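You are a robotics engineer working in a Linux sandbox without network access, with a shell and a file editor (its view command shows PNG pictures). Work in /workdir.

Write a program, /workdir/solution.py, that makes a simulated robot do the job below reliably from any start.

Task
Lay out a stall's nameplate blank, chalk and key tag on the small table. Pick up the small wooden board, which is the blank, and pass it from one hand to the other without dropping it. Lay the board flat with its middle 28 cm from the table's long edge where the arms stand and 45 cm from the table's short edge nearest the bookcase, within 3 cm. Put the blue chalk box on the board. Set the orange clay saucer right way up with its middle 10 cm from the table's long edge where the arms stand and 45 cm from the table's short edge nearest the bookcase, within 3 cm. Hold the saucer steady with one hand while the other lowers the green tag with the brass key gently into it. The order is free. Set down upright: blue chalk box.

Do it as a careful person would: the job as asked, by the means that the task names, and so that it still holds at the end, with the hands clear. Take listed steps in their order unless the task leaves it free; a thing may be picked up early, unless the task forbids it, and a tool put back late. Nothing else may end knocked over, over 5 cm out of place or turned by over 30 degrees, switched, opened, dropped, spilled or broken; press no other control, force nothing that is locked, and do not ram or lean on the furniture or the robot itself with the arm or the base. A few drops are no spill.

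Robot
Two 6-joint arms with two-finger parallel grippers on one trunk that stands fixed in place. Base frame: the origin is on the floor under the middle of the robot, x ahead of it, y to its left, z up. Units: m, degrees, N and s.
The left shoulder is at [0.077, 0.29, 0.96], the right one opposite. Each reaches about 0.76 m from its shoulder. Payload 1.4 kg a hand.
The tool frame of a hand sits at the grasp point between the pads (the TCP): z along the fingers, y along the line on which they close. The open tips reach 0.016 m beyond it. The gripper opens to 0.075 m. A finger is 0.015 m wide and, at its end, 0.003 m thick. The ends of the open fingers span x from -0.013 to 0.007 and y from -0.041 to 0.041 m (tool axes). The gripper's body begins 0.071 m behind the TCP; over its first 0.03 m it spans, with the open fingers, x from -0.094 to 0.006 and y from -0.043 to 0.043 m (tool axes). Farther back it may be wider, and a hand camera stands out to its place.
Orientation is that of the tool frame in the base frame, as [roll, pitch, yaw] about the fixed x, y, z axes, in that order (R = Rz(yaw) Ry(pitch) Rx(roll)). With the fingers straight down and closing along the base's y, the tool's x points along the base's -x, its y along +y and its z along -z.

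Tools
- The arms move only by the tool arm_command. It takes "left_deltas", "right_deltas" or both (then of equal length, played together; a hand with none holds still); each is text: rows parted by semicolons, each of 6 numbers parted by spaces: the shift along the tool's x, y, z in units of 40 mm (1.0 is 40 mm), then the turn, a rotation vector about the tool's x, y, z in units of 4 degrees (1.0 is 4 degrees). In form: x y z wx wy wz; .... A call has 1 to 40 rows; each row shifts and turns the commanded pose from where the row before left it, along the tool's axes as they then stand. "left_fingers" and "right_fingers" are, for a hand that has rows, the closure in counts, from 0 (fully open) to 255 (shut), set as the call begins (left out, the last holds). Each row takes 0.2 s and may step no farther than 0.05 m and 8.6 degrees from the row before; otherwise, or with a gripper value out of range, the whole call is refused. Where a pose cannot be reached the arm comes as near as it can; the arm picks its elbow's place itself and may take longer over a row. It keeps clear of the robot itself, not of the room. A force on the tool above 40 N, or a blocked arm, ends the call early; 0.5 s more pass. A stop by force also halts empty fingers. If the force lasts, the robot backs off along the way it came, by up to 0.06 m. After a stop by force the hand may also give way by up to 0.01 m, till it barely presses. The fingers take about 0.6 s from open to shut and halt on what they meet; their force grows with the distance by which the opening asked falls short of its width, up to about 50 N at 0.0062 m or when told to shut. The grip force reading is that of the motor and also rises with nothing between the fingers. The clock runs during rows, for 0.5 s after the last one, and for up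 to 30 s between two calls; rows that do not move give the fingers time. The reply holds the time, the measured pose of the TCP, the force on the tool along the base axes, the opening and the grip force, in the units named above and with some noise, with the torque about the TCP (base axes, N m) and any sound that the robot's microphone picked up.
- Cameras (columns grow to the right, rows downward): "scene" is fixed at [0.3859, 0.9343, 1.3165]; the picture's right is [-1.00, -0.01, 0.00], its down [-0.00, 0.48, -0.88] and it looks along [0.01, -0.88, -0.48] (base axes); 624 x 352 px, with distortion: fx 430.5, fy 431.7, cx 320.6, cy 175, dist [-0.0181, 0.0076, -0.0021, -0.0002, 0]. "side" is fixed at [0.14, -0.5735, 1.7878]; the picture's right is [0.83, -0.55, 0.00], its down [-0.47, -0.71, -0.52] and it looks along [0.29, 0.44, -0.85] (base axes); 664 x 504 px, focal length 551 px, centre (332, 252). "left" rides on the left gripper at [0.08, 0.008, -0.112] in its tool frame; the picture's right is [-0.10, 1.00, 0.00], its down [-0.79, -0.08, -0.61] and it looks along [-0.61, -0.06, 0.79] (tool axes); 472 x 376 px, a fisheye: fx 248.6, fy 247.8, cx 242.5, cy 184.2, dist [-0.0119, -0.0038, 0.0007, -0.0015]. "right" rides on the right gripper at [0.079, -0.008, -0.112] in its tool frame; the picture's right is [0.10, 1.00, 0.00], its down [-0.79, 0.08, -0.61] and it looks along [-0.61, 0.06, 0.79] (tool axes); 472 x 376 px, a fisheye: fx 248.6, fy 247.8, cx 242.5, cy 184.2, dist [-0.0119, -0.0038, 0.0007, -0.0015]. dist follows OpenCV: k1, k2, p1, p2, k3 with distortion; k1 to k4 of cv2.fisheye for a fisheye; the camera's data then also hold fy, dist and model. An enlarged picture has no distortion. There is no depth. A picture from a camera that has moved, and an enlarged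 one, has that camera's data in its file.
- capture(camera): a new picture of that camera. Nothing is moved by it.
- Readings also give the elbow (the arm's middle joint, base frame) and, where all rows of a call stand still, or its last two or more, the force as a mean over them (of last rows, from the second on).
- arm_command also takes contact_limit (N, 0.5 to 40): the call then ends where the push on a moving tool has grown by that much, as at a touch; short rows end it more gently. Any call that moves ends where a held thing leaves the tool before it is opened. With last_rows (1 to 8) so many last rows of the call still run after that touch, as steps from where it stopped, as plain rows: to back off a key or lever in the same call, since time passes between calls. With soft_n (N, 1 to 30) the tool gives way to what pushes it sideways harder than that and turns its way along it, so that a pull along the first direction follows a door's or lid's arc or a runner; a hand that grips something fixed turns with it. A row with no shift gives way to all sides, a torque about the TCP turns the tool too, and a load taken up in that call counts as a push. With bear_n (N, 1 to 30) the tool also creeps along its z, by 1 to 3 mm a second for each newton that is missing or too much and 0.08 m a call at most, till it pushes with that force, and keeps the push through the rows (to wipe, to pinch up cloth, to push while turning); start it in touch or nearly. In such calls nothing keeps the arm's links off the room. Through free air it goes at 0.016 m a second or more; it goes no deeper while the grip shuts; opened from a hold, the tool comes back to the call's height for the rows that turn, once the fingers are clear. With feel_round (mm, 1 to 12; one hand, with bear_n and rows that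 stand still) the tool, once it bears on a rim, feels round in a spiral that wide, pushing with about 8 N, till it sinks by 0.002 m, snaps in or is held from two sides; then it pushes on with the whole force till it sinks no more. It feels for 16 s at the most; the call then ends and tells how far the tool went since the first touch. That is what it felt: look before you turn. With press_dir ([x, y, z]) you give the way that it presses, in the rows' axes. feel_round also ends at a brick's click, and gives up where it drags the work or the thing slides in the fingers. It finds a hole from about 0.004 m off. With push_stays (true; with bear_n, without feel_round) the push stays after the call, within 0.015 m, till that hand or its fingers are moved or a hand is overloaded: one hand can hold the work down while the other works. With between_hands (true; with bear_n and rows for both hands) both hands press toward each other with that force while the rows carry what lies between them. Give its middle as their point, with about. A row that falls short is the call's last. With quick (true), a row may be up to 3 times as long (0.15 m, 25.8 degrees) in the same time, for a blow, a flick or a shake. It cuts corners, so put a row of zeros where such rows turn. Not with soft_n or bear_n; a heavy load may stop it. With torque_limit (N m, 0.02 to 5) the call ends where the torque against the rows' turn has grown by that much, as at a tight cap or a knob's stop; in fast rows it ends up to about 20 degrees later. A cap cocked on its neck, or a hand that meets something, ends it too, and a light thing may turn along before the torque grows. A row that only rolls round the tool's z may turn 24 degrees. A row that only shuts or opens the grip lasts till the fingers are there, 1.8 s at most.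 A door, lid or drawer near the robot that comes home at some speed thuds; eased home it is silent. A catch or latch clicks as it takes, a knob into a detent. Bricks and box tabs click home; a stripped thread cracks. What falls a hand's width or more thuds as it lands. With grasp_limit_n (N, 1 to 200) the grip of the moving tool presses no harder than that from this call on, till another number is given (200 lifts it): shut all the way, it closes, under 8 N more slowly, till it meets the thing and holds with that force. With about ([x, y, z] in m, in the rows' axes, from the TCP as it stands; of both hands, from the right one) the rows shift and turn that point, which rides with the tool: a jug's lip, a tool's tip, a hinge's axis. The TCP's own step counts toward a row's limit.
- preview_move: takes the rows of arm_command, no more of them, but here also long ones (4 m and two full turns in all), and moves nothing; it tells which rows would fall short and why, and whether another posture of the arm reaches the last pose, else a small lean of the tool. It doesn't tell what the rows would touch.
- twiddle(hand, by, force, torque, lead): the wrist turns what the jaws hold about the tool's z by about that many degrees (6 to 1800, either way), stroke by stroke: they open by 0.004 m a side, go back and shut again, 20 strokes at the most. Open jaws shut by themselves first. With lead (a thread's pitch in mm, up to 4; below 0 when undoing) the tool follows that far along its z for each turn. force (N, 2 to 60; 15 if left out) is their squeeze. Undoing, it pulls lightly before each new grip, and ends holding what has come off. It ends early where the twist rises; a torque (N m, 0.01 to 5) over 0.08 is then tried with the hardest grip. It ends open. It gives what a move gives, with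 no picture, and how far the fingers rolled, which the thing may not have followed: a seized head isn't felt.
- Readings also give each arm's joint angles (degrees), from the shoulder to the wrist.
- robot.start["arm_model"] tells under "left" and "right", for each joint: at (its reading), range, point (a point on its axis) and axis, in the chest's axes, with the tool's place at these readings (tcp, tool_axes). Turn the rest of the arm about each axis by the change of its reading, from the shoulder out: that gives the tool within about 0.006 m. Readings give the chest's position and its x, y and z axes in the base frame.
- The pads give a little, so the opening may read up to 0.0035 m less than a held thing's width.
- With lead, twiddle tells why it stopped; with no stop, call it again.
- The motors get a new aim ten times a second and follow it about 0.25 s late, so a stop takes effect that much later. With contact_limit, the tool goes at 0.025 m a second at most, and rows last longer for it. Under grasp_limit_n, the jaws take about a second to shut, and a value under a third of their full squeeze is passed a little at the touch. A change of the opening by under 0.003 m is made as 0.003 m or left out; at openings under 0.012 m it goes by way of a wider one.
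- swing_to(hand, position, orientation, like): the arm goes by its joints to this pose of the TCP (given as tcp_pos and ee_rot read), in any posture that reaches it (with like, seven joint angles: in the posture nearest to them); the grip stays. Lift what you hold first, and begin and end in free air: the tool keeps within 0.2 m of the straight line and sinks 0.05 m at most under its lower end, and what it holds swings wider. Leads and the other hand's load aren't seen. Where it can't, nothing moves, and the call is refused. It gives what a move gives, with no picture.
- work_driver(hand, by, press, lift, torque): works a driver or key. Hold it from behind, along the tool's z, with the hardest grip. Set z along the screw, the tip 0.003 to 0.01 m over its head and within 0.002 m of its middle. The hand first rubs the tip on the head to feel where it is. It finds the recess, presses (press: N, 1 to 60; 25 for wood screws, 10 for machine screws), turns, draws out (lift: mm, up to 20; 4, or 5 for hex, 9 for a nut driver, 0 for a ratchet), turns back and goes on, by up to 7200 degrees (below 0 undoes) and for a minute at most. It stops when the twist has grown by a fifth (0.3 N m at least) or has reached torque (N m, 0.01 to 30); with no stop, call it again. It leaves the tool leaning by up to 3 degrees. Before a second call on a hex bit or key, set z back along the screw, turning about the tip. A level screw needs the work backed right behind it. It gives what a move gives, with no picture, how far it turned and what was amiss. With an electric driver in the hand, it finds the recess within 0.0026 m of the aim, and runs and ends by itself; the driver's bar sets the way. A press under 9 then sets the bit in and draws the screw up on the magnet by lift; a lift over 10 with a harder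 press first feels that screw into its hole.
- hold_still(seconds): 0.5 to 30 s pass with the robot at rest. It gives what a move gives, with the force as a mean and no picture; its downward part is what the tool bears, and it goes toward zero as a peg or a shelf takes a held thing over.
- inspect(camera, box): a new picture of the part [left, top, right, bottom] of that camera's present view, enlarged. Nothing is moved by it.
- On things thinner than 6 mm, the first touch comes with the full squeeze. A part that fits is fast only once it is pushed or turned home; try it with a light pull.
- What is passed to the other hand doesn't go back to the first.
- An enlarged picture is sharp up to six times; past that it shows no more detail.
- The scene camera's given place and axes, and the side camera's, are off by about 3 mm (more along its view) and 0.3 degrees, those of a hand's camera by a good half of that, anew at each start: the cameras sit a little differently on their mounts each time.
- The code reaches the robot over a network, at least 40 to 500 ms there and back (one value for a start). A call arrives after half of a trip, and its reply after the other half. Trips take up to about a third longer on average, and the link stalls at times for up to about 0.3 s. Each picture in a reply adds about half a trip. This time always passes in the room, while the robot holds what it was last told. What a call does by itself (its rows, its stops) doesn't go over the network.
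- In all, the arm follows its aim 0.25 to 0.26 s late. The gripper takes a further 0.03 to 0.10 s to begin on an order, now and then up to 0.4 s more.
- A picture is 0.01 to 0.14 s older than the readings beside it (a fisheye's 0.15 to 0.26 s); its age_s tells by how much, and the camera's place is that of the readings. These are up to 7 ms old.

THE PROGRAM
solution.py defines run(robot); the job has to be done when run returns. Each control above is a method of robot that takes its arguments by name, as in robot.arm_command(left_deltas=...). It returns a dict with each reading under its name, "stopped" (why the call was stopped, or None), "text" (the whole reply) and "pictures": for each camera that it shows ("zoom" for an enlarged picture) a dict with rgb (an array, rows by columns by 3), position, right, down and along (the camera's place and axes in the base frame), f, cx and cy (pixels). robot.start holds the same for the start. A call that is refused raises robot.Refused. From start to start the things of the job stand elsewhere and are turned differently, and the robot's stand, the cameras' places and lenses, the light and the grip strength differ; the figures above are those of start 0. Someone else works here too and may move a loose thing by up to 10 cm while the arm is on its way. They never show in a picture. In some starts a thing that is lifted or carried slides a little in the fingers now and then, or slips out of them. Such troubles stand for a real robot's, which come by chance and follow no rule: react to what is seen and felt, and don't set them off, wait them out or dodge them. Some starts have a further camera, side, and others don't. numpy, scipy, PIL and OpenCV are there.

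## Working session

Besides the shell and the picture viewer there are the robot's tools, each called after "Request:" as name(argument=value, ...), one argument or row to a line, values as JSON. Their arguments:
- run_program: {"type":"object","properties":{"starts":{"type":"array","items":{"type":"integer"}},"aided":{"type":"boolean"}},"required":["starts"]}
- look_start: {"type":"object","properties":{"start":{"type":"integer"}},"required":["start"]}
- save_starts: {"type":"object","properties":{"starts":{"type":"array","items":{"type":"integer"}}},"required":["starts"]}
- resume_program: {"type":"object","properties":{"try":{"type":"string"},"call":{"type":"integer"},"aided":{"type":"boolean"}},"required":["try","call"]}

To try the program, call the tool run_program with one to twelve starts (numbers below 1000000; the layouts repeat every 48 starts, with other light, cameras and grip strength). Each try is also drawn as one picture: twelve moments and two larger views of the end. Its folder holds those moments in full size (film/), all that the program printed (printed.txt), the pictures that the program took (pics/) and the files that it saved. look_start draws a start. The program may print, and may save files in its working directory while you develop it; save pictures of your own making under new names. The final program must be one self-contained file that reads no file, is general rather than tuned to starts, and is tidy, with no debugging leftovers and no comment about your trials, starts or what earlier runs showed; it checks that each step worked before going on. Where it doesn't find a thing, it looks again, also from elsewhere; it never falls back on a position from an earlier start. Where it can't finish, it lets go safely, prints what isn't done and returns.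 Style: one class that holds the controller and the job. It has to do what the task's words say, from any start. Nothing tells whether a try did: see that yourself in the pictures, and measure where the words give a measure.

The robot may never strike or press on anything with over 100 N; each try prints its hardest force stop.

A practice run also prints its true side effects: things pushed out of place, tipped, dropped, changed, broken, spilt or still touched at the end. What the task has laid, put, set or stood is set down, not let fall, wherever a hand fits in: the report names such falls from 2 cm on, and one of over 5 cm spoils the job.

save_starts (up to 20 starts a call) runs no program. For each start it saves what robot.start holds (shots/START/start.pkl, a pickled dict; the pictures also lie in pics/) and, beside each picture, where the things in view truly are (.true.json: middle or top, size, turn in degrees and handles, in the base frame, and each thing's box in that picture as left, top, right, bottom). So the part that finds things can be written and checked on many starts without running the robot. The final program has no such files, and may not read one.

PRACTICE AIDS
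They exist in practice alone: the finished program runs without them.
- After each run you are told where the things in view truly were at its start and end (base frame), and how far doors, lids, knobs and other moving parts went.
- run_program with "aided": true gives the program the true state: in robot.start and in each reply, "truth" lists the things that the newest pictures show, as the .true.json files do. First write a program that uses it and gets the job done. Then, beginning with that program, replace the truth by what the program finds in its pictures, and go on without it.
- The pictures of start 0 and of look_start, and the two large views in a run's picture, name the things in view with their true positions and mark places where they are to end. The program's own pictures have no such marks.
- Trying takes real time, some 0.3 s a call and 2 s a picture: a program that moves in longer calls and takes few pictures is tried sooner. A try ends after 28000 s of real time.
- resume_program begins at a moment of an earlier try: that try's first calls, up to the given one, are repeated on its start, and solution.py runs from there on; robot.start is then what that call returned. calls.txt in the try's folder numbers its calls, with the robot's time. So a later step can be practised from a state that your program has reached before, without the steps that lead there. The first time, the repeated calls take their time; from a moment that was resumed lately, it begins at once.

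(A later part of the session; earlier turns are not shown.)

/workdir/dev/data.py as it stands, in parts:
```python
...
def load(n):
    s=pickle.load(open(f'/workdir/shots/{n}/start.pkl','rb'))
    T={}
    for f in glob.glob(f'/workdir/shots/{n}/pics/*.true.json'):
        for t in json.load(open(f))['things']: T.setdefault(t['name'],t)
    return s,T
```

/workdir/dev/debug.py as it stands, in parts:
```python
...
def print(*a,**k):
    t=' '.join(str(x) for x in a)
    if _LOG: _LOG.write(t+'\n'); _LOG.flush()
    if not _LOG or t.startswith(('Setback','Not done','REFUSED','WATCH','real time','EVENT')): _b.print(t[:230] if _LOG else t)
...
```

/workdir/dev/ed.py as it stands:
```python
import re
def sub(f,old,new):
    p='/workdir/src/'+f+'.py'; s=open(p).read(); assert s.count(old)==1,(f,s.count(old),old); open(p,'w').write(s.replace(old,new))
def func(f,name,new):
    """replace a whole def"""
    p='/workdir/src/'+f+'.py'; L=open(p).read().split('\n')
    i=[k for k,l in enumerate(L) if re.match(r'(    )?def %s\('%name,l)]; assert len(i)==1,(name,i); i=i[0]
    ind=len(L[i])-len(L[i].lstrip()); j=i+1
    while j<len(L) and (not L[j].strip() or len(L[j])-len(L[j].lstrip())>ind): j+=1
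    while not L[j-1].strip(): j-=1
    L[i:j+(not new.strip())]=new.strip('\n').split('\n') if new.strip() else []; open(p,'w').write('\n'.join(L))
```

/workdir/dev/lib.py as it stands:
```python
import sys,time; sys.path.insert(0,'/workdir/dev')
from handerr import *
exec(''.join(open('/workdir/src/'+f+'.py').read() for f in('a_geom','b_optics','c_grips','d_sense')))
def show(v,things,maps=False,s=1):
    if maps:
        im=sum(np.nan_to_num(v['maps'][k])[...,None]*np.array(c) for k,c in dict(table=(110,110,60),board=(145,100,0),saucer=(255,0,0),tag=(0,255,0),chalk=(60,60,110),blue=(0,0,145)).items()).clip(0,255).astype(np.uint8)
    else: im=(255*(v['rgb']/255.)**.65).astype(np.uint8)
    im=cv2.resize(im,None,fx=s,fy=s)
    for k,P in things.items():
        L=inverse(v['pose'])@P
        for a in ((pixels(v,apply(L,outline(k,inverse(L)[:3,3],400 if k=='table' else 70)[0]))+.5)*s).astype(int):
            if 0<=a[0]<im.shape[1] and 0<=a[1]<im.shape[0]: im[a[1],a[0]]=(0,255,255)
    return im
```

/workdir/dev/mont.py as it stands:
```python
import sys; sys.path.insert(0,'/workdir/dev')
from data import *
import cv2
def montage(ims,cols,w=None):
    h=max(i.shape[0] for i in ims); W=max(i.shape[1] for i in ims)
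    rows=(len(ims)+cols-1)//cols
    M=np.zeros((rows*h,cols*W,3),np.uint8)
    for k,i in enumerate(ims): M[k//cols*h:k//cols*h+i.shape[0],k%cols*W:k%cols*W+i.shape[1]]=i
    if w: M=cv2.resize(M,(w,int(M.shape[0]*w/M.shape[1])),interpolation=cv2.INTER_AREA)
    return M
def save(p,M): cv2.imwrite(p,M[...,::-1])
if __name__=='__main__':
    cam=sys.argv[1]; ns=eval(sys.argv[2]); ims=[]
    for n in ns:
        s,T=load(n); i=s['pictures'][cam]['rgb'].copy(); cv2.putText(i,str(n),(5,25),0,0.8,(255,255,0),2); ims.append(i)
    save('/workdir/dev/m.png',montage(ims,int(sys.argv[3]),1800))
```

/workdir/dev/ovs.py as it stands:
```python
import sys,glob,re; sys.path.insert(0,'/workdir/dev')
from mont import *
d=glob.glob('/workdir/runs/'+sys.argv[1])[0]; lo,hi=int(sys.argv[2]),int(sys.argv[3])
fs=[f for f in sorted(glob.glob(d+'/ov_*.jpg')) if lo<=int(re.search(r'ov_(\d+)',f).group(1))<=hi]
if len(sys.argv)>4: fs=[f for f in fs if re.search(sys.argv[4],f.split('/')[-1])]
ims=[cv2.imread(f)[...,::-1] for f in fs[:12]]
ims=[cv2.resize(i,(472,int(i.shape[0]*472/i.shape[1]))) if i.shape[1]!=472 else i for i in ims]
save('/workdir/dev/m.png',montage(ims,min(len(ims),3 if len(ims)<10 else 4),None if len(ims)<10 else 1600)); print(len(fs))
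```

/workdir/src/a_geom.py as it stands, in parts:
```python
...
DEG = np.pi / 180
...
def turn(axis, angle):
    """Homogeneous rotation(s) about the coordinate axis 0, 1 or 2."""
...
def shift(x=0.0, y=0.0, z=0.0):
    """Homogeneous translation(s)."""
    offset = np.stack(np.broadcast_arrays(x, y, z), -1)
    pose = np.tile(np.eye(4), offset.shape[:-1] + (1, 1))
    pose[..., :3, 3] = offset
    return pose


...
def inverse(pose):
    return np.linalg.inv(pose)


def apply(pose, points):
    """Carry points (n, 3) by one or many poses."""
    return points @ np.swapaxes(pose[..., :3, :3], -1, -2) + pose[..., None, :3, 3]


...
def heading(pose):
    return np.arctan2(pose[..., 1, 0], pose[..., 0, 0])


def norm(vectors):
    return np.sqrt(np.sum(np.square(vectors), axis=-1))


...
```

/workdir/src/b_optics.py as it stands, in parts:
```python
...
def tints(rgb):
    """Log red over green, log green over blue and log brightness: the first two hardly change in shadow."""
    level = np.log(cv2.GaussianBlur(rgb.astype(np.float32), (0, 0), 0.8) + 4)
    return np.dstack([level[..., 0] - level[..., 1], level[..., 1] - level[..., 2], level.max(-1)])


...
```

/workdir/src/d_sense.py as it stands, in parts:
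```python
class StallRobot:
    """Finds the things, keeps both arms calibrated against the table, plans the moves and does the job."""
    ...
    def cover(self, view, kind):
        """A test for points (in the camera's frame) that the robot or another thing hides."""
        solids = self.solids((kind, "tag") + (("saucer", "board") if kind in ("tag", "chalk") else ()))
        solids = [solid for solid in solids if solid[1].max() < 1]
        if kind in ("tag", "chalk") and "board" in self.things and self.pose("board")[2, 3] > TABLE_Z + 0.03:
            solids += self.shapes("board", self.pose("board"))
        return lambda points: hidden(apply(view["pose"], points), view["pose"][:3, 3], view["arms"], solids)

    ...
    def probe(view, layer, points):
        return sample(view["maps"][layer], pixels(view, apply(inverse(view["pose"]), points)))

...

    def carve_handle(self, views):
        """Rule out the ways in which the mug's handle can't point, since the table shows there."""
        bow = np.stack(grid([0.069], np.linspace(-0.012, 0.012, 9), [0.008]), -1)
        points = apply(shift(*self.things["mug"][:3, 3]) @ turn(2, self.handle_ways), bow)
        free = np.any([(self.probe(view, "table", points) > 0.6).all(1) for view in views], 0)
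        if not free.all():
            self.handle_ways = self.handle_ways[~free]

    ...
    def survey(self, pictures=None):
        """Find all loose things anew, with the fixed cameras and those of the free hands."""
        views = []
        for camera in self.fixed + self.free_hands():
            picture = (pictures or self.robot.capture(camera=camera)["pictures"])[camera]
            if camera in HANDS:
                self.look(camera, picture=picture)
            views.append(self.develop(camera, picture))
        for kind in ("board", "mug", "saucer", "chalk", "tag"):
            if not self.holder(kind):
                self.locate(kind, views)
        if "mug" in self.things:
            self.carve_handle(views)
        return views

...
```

```bash
cd /workdir/dev; for n in 516 517 518 520 522 523; do grep -B2 "Setback" ../runs/012_start$n/log.txt | grep look | sed 's/err \[[^]]*\]//' | cut -c1-150; done; echo; head -48 ../runs/012_start525/log.txt | grep -v "None False" | sed 's/saucer.*//; s/table \[[^;]*;//'| cut -c1-210
```

```text
   #71 look left chalk True  w 47.6 [ 356 -146  758] yaw 73 tilt 0 TRUE [0.361, -0.145, 0.758] yaw 73.0 tilt 0 
   #73 look left chalk True  w 47.6 [ 349 -171  758] yaw 73 tilt 0 TRUE [0.361, -0.145, 0.758] yaw 73.0 tilt 0 
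   #98 look left saucer False  w 28.1 [587 193 754] yaw 120 tilt 0 TRUE [0.582, 0.254, 0.754] yaw 73.0 tilt 0 
   #97 look left saucer False  w 26.9 [445 198 754] yaw 75 tilt 0 TRUE [0.39, 0.244, 0.754] yaw 168.0 tilt 0 
   #98 look left saucer True  w 28.1 [707  42 754] yaw -165 tilt 0 TRUE [0.704, 0.053, 0.754] yaw -89.0 tilt 0 
   #73 look right chalk False  w 47.8 [368 -31 758] yaw 69 tilt 0 TRUE [0.412, -0.111, 0.758] yaw -114.0 tilt 0 
   #74 look right chalk False  w 47.6 [ 283 -211  758] yaw -9 tilt 0 TRUE [0.298, -0.279, 0.758] yaw 172.0 tilt 0 

   #2 survey 11s  board [ 559 -157  841] yaw 0 tilt 0 e4; mug [ 562 -155  788] yaw 0 tilt 0 e23; 
   #8 survey 8s  board [ 558 -158  841] yaw 0 tilt 0 e4; mug [ 562 -155  788] yaw 0 tilt 0 e23; 
[#8 7s] pass_board
   plan 5.08 right skip ((),) (0.7s)
[#8 7s] close_on right board
   #13 look right board True err [ -0.3 -11.    1.8  -2.7  -5.2   0.2] w 60.1 [ 560 -157  841] yaw 0 tilt 0 TRUE [0.562, -0.16, 0.84] yaw -180.0 tilt 0 
   #19 look right board True err [  0.2 -10.4   3.2  -2.7  -5.6   0.2] w 60.1 [ 562 -143  841] yaw 9 tilt 0 TRUE [0.565, -0.139, 0.84] yaw -170.0 tilt 0 
   #23 settle left over [ 4.4 -2.2  5.3 -0.1 -1.2 -1. ] [2.3, -3.3, 6.6]
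   #26 look right board False err [ -0.2 -10.5   3.5  -1.9  -5.8   0.2] w 59.7 [ 562 -143  841] yaw 9 tilt 0 TRUE [0.564, -0.107, 0.84] yaw -152.0 tilt 0 
   #29 settle left over [-10.5   7.1 -16.3   0.1   3.    2.1] [-4.7, -0.1, 1.1]
Setback: the right hand did not get to the board
[#29 31s] recover
[#30 32s] let_go right
   #38 survey 9s  board [550 -89 841] yaw 16 tilt 0 e4; mug [ 562 -155  788] yaw 0 tilt 0 e48; 
[#38 42s] pass_board
   plan 3.76 left skip ((),) (0.6s)
[#38 42s] close_on left board
   #43 look left board True err [-2.   6.3  3.7 -0.4  3.5  0.7] w 60.1 [550 -89 841] yaw 16 tilt 0 TRUE [0.553, -0.091, 0.84] yaw -164.0 tilt 0 
   #47 look left board True err [-1.2  7.1  3.3 -0.3  3.7  0.7] w 60.1 [550 -89 841] yaw 16 tilt 0 TRUE [0.553, -0.091, 0.84] yaw -164.0 tilt 0 
   #51 look left board True err [-0.1  7.6  3.  -0.2  3.8  0.7] w 60.1 [550 -89 841] yaw 16 tilt 0 TRUE [0.553, -0.091, 0.84] yaw -164.0 tilt 0 
   #52 shut left 0.0105 50.3 [-2.4, 1.6, 2.9] [-18.  80.  65. -58. -57. -88.]
   #56 look left board True err [-0.4  8.6  1.9 -0.2  3.9  0.7] w 10.5 [553 -90 874] yaw 16 tilt 1 TRUE [0.554, -0.093, 0.872] yaw -164.0 tilt 0 inhand [-1.6  1.6  0.2  0.9 -0.  -0. ]
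   plan 3.12 left skip ((),) (0.4s)
   #60 look left board True err [-5.7  6.6  2.5 -0.8  3.8  0.6] w 10.5 [561  57 958] yaw 20 tilt 0 TRUE [0.566, 0.054, 0.956] yaw -160.0 tilt 1 inhand [-2.4  1.4  1.6  1.  -0.3 -0.3]
[#60 64s] close_on right board
   #65 look right board True err [-8.6  7.6  9.7 -3.3 -0.9  2.3] w 60.1 [562  57 958] yaw 20 tilt 0 TRUE [0.566, 0.055, 0.957] yaw -160.0 tilt 1 
   #69 look right board True err [-10.    7.7  10.6  -3.2  -1.    2.5] w 60.1 [562  56 958] yaw 20 tilt 1 TRUE [0.566, 0.055, 0.957] yaw -160.0 tilt 1 
   #73 look right board True err [-9.8  5.7 10.2 -3.1 -1.1  2.2] w 60.1 [561  59 959] yaw 20 tilt 0 TRUE [0.566, 0.055, 0.957] yaw -160.0 tilt 1 
   #77 shut right 0.0105 50.4 [1.0, 1.0, 1.1] [ 54.  44. 109. -61. -51. -85.]
[#77 88s] let_go left
   #83 look right board True err [-9.2  3.9  9.8 -2.9 -1.1  1.7] w 10.5 [561  60 955] yaw 20 tilt 1 TRUE [0.565, 0.055, 0.952] yaw -160.0 tilt 1 inhand [-2.5 -0.9 -0.2 -0.2 -0.4 -0.1]
   #86 survey 6s  board [561  60 955] yaw 20 tilt 1 e7; mug [ 562 -155  788] yaw 0 tilt 0 e48; 
[#86 98s] lay_board
   plan 1.81 right skip ((),) (0.1s)
   #90 look right board True err [-7.   4.   6.3 -2.4  0.5  2.1] w 10.5 [538   6 806] yaw 2 tilt 11 TRUE [0.542, 0.005, 0.803] yaw -178.0 tilt 11 inhand [-2.4 -1.1 -0.7 -0.2 -0.7  0. ]
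   #104 survey 8s  board [535  -8 746] yaw -1 tilt 0 e4; mug [ 562 -155  788] yaw 0 tilt 0 e31; 
[#104 122s] place_chalk
   plan 0.26 right skip ((),) (3.6s)
[#104 122s] close_on right chalk
```

```bash
cd /workdir/dev; python3 - <<'E'
from lib import *
import glob
for d in sorted(glob.glob('/workdir/runs/01[012]_*')):
    ST=pickle.load(open(d+'/states.pkl','rb')); w=[pickle.loads(x[3])['handle_ways'] for x in ST if x[2][1:]==['board']][:1]+[pickle.loads(ST[-1][3])['handle_ways']]
    print(d.split('start')[1],*[(x/DEG).round().astype(int).tolist() for x in w],end=' | ')
E
python3 ovs.py 012_start525 8 26
```

```text
1 [90, 105] [105] | 12 [90, 105, 120, 330] [105, 120] | 16 [90, 105, 120, 330, 345] [90] | 17 [105, 120, 135, 255] [255] | 18 [60, 75, 90, 105, 330] [60, 75, 90, 105, 330] | 19 [105, 120, 135, 150, 210, 225, 270, 285, 315] [150] | 20 [90, 105, 120, 150] [90, 105, 120] | 21 [90, 105, 120, 135, 150, 330] [90, 105, 120, 135, 150, 330] | 22 [90, 105, 120, 135] [90, 105, 120] | 23 [90, 105, 120] [90, 105] | 43 [90, 105, 120, 165, 180, 195] [90, 105, 120] | 8 [105, 120] [120] | 22 [90, 105, 120, 135] [90, 120] | 24 [60, 75, 90, 105, 120, 330] [60, 75, 90, 105, 120] | 25 [75, 90, 105, 120] [105] | 26 [90, 105, 120, 135] [90] | 28 [105, 120, 135, 225, 330] [105, 120, 135, 225, 330] | 29 [105, 330] [105] | 30 [60, 75, 90, 105] [60] | 31 [90, 105, 120] [90, 105, 120] | 32 [105, 120, 135, 330] [105, 120, 135, 330] | 33 [60, 75, 90, 105, 120] [105] | 34 [90, 105, 120, 135, 330] [120] | 43 [90, 105, 120, 165, 180, 195] [90, 105] | 484 [90, 105, 120, 135, 330] [105, 120] | 515 [105, 120, 135, 330] [105, 120, 135] | 516 [105, 120] [105, 120] | 517 [90, 105, 120] [105] | 518 [105, 120] [105] | 519 [90, 105, 120, 255] [120] | 520 [75, 90, 105, 120, 330] [105, 120] | 521 [120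, 195] [120] | 522 [60, 75, 90, 105, 120] [120] | 523 [90, 105, 120, 135, 165, 180, 195, 210] [90, 105] | 524 [90, 105, 120] [105, 120] | 525 [105, 120, 135, 150, 330] [105, 120] | 7
```

View /workdir/dev/m.png

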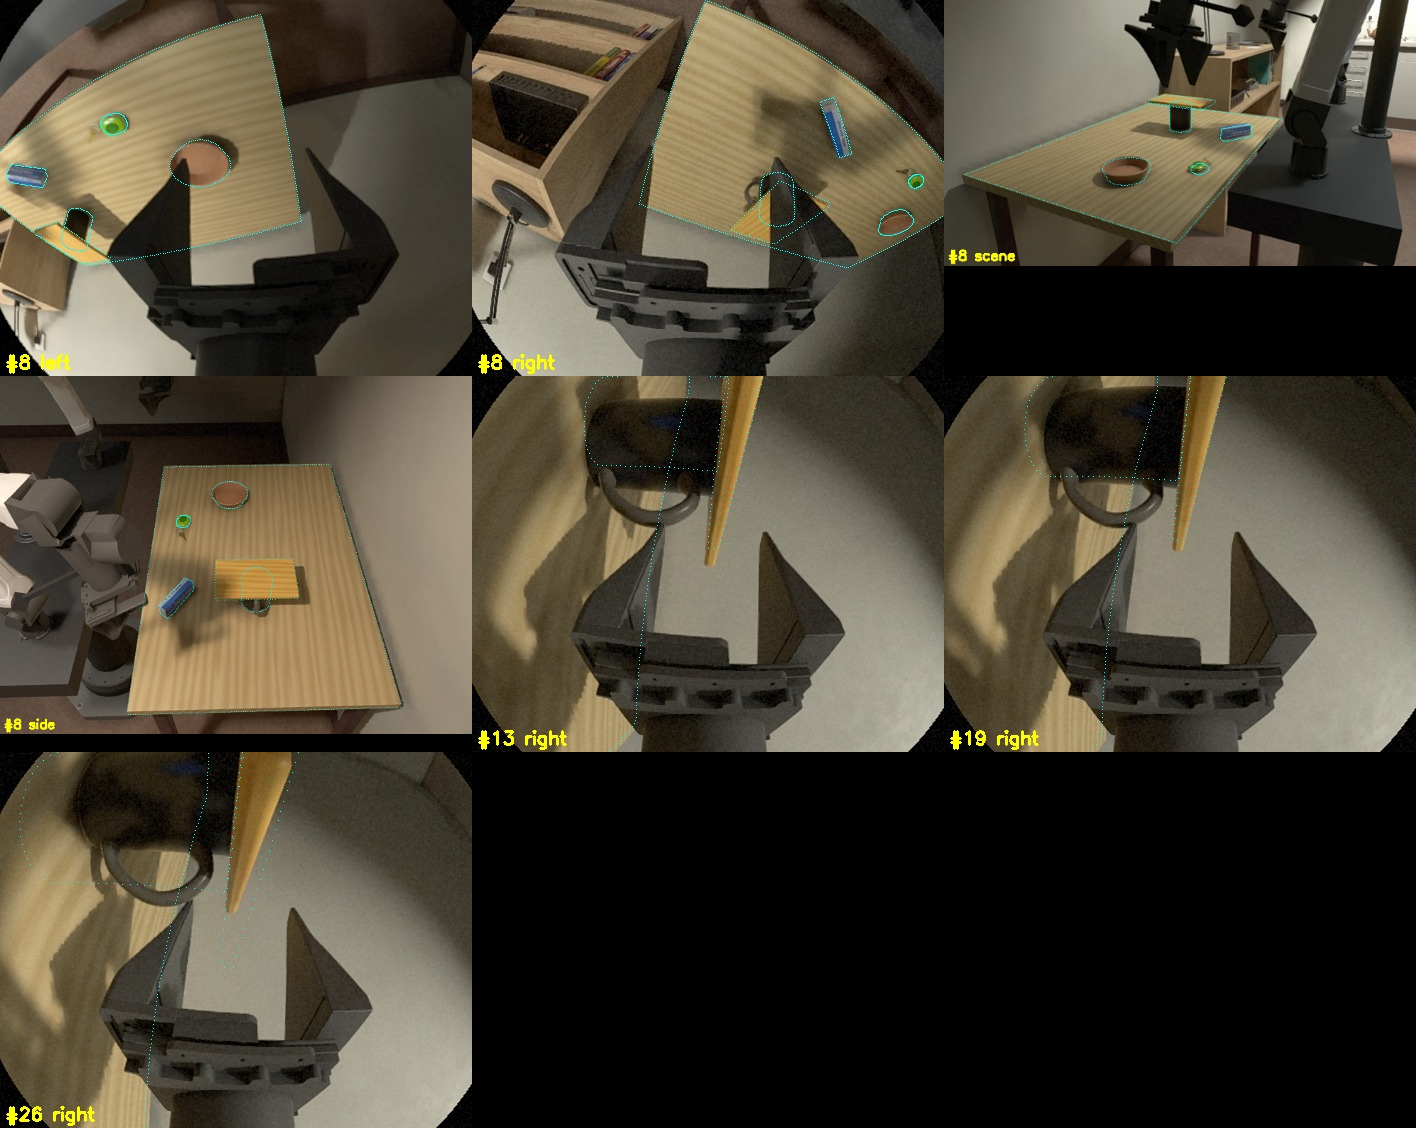

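```bash
cd /workdir/dev; cat > /tmp/e5.py <<'E'
import sys,re; sys.path.insert(0,'/workdir/dev')
from ed import *
func('d_sense','carve_handle','''
    def find_handle(self, views):
        """The ways in which the mug's handle may point: all but those where a picture shows no dark bow."""
        ways, arc = np.arange(24) * 15 * DEG, np.linspace(-0.9, 0.9, 7)
        bow = np.c_[0.04 + 0.031 * np.cos(arc), 0 * arc, 0.028 * np.sin(arc)]
        points = apply(shift(*self.things["mug"][:3, 3]) @ turn(2, ways), bow).reshape(-1, 3)
        empty = np.zeros(len(ways))
        for view in views:
            span = view["f"] / norm(self.things["mug"][:3, 3] - view["pose"][:3, 3])
            light = tints(view["rgb"])[..., 2] - self.wood[view["camera"]][2]
            thin = ndimage.black_tophat(light, int(0.018 * span) + 3)
            view["maps"]["dark"] = ndimage.maximum_filter(1.0 * ((thin > 0.2) | (light < -1)), int(0.012 * span) + 2)
            clear = ~self.cover(view, "mug")(apply(inverse(view["pose"]), points))
            free = clear & (self.probe(view, "dark", points) < 0.5) & (self.probe(view, "table", points) > 0.3)
            empty = np.maximum(empty, free.reshape(len(ways), -1).mean(1))
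        return ways[empty <= max(0.5, empty.min())]
''')
sub('d_sense','self.carve_handle(views)','self.handle_ways = self.find_handle(views)')
E
python3 /tmp/e5.py; cat > replay.py <<'E'
"""rebuild views of recorded surveys"""
from lib import *
import glob
def runs(pat):
    for d in sorted(glob.glob('/workdir/runs/'+pat)):
        S,L=pickle.load(open(d+'/log.pkl','rb')); yield d,S,L,pickle.load(open(d+'/states.pkl','rb'))
def bot(S,L,st,noside=False):
    class R:
        start=S; n=st[1]
        def capture(s,camera):
            i=next(i for i in range(st[1]-1,len(L)) if L[i][0]=='capture' and L[i][1]['camera']==camera and (i>=st[1] or st[0]=='look' and L[i+1][0]!='capture')); return L[i][2]
        def inspect(s,camera,box):
            for i in range(st[1],min(st[1]+8,len(L))):
                if L[i][0]=='inspect' and L[i][1]['camera']==camera: return L[i][2]
            return {'pictures':{'zoom':s.capture(camera)['pictures'][camera]}}
    b=StallRobot(R()); b.__dict__.update(pickle.loads(st[3])); b.reading=st[4]
    if noside: b.fixed=['scene']
    return b
E
cat > hd.py <<'E'
from replay import *
StallRobot.locate=lambda *a:None
for d,S,L,ST in runs(sys.argv[1]):
    sv=[x for x in ST if x[0]=='survey']; out=[]
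    for st in sv[1:5]:
        b=bot(S,L,st,int(sys.argv[2])); b.survey(); w=((b.handle_ways-heading(b.things['table']))/15/DEG).round().astype(int)%24
        out.append(''.join('#' if i in w else '!' if i==18 else '.' for i in range(24)))
    print('%4s'%d.split('start')[1],*out)
E
export OMP_NUM_THREADS=1 OPENBLAS_NUM_THREADS=1; python3 hd.py '012*' 0 > /tmp/a.txt & python3 hd.py '011*' 1; wait; cat /tmp/a.txt
```

```text
  22 .....#####......######.. .....#####......######.. .....#####.......###.... .....#####.......#####..
  24 ....######.....########. #...######.......####### ....##............###... .................####...
  25 .....#####......######.. .....#####......######.. ......####........####.. ......####........####..
  26 .....#####......####.... .....#####.......#####.. .....###.........###.... .....###.........###....
  28 ......####.....#######.. ######################## .......###.......#####.. ......####.......#####..
  29 .......##......########. .......##.........###... .......#..........###... ......###.........###...
  30 ....#####.......######.. ....#####.........###... ....#####.........###... ....#####.........###...
  31 ......###......######... ......###......######... .....####.........###... ......###.........###...
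  32 .......###.....########. ###########.############ ..................####.. .......#..........####..
  33 ....#####.......######.. ....#####.........###... ....#####.........###... ....#####.........###...
  34 ......#####......######. ......#####.......#####. ......###.........#####. ..................#####.
  43 .....#################.. .....###########.#####.. .....##.......#..###.... .....##.......#..###....
 484 ......####.....########. ......####........#####. ......####........###... ......####........#.#...
 515 ......#####.....#######. #....#####.......####### .......###........#####. ......##..........###.#.
 516 ......###........######. ......####.......######. ......###........####... ......###........####...
 517 .....####.........####.. #...#..###........###..# ......###.........###... ......###.........###...
 518 .....#####......######.. .....#####......####.... ......###........###.... .................###....
 519 ....#####.......#####... ....####........#####... ....####.........####... ....####.........####...
 520 .....####.......#######. .....####........###.... ......###.........##.... ......###.........##....
 521 .....####.#.##..#####... ....#####.####..#####... ......###........####... ......###........####...
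 522 ....#####......#######.. ........#........####... ........#.........###... ........#.........###...
 523 .....##################. .....####.........##.... ..............#..###.... ..............##..##....
 524 ......#####......######. ......####.......######. .......####.......#####. .......####.......#####.
 525 .......####......######. #########.........!..... ...######.........!..... .....#####........!.....
```

```bash
cd /workdir; ls; wc -l src/*.py; cat build.sh; ls dev; ls runs | tail -15
```

```text
__pycache__
build.sh
dev
pics
runs
shots
solution.py
src
start0
  167 src/a_geom.py
  181 src/b_optics.py
   51 src/c_grips.py
  427 src/d_sense.py
  245 src/e_move.py
  408 src/f_job.py
 1479 total
#!/bin/bash
cd /workdir; cat src/*.py > solution.py
for f in "$@"; do cat dev/$f.py >> solution.py; done
python3 -m py_compile solution.py
all.txt
cam.py
col.py
collect.py
colplot.py
data.py
debug.py
ed.py
feas.py
fitw.py
guard.py
handerr.py
handerr2.py
handshow.py
hd.py
herr.pkl
kin.py
lib.py
low.py
m.png
m2.png
mock.py
mock0.py
mont.py
ovs.py
replay.py
replay0.py
t_anchor.py
track.py
vistest.py
vshow.py
011_start33
011_start34
011_start43
012_start484
012_start515
012_start516
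012_start517
012_start518
012_start519
012_start520
012_start521
012_start522
012_start523
012_start524
012_start525
```

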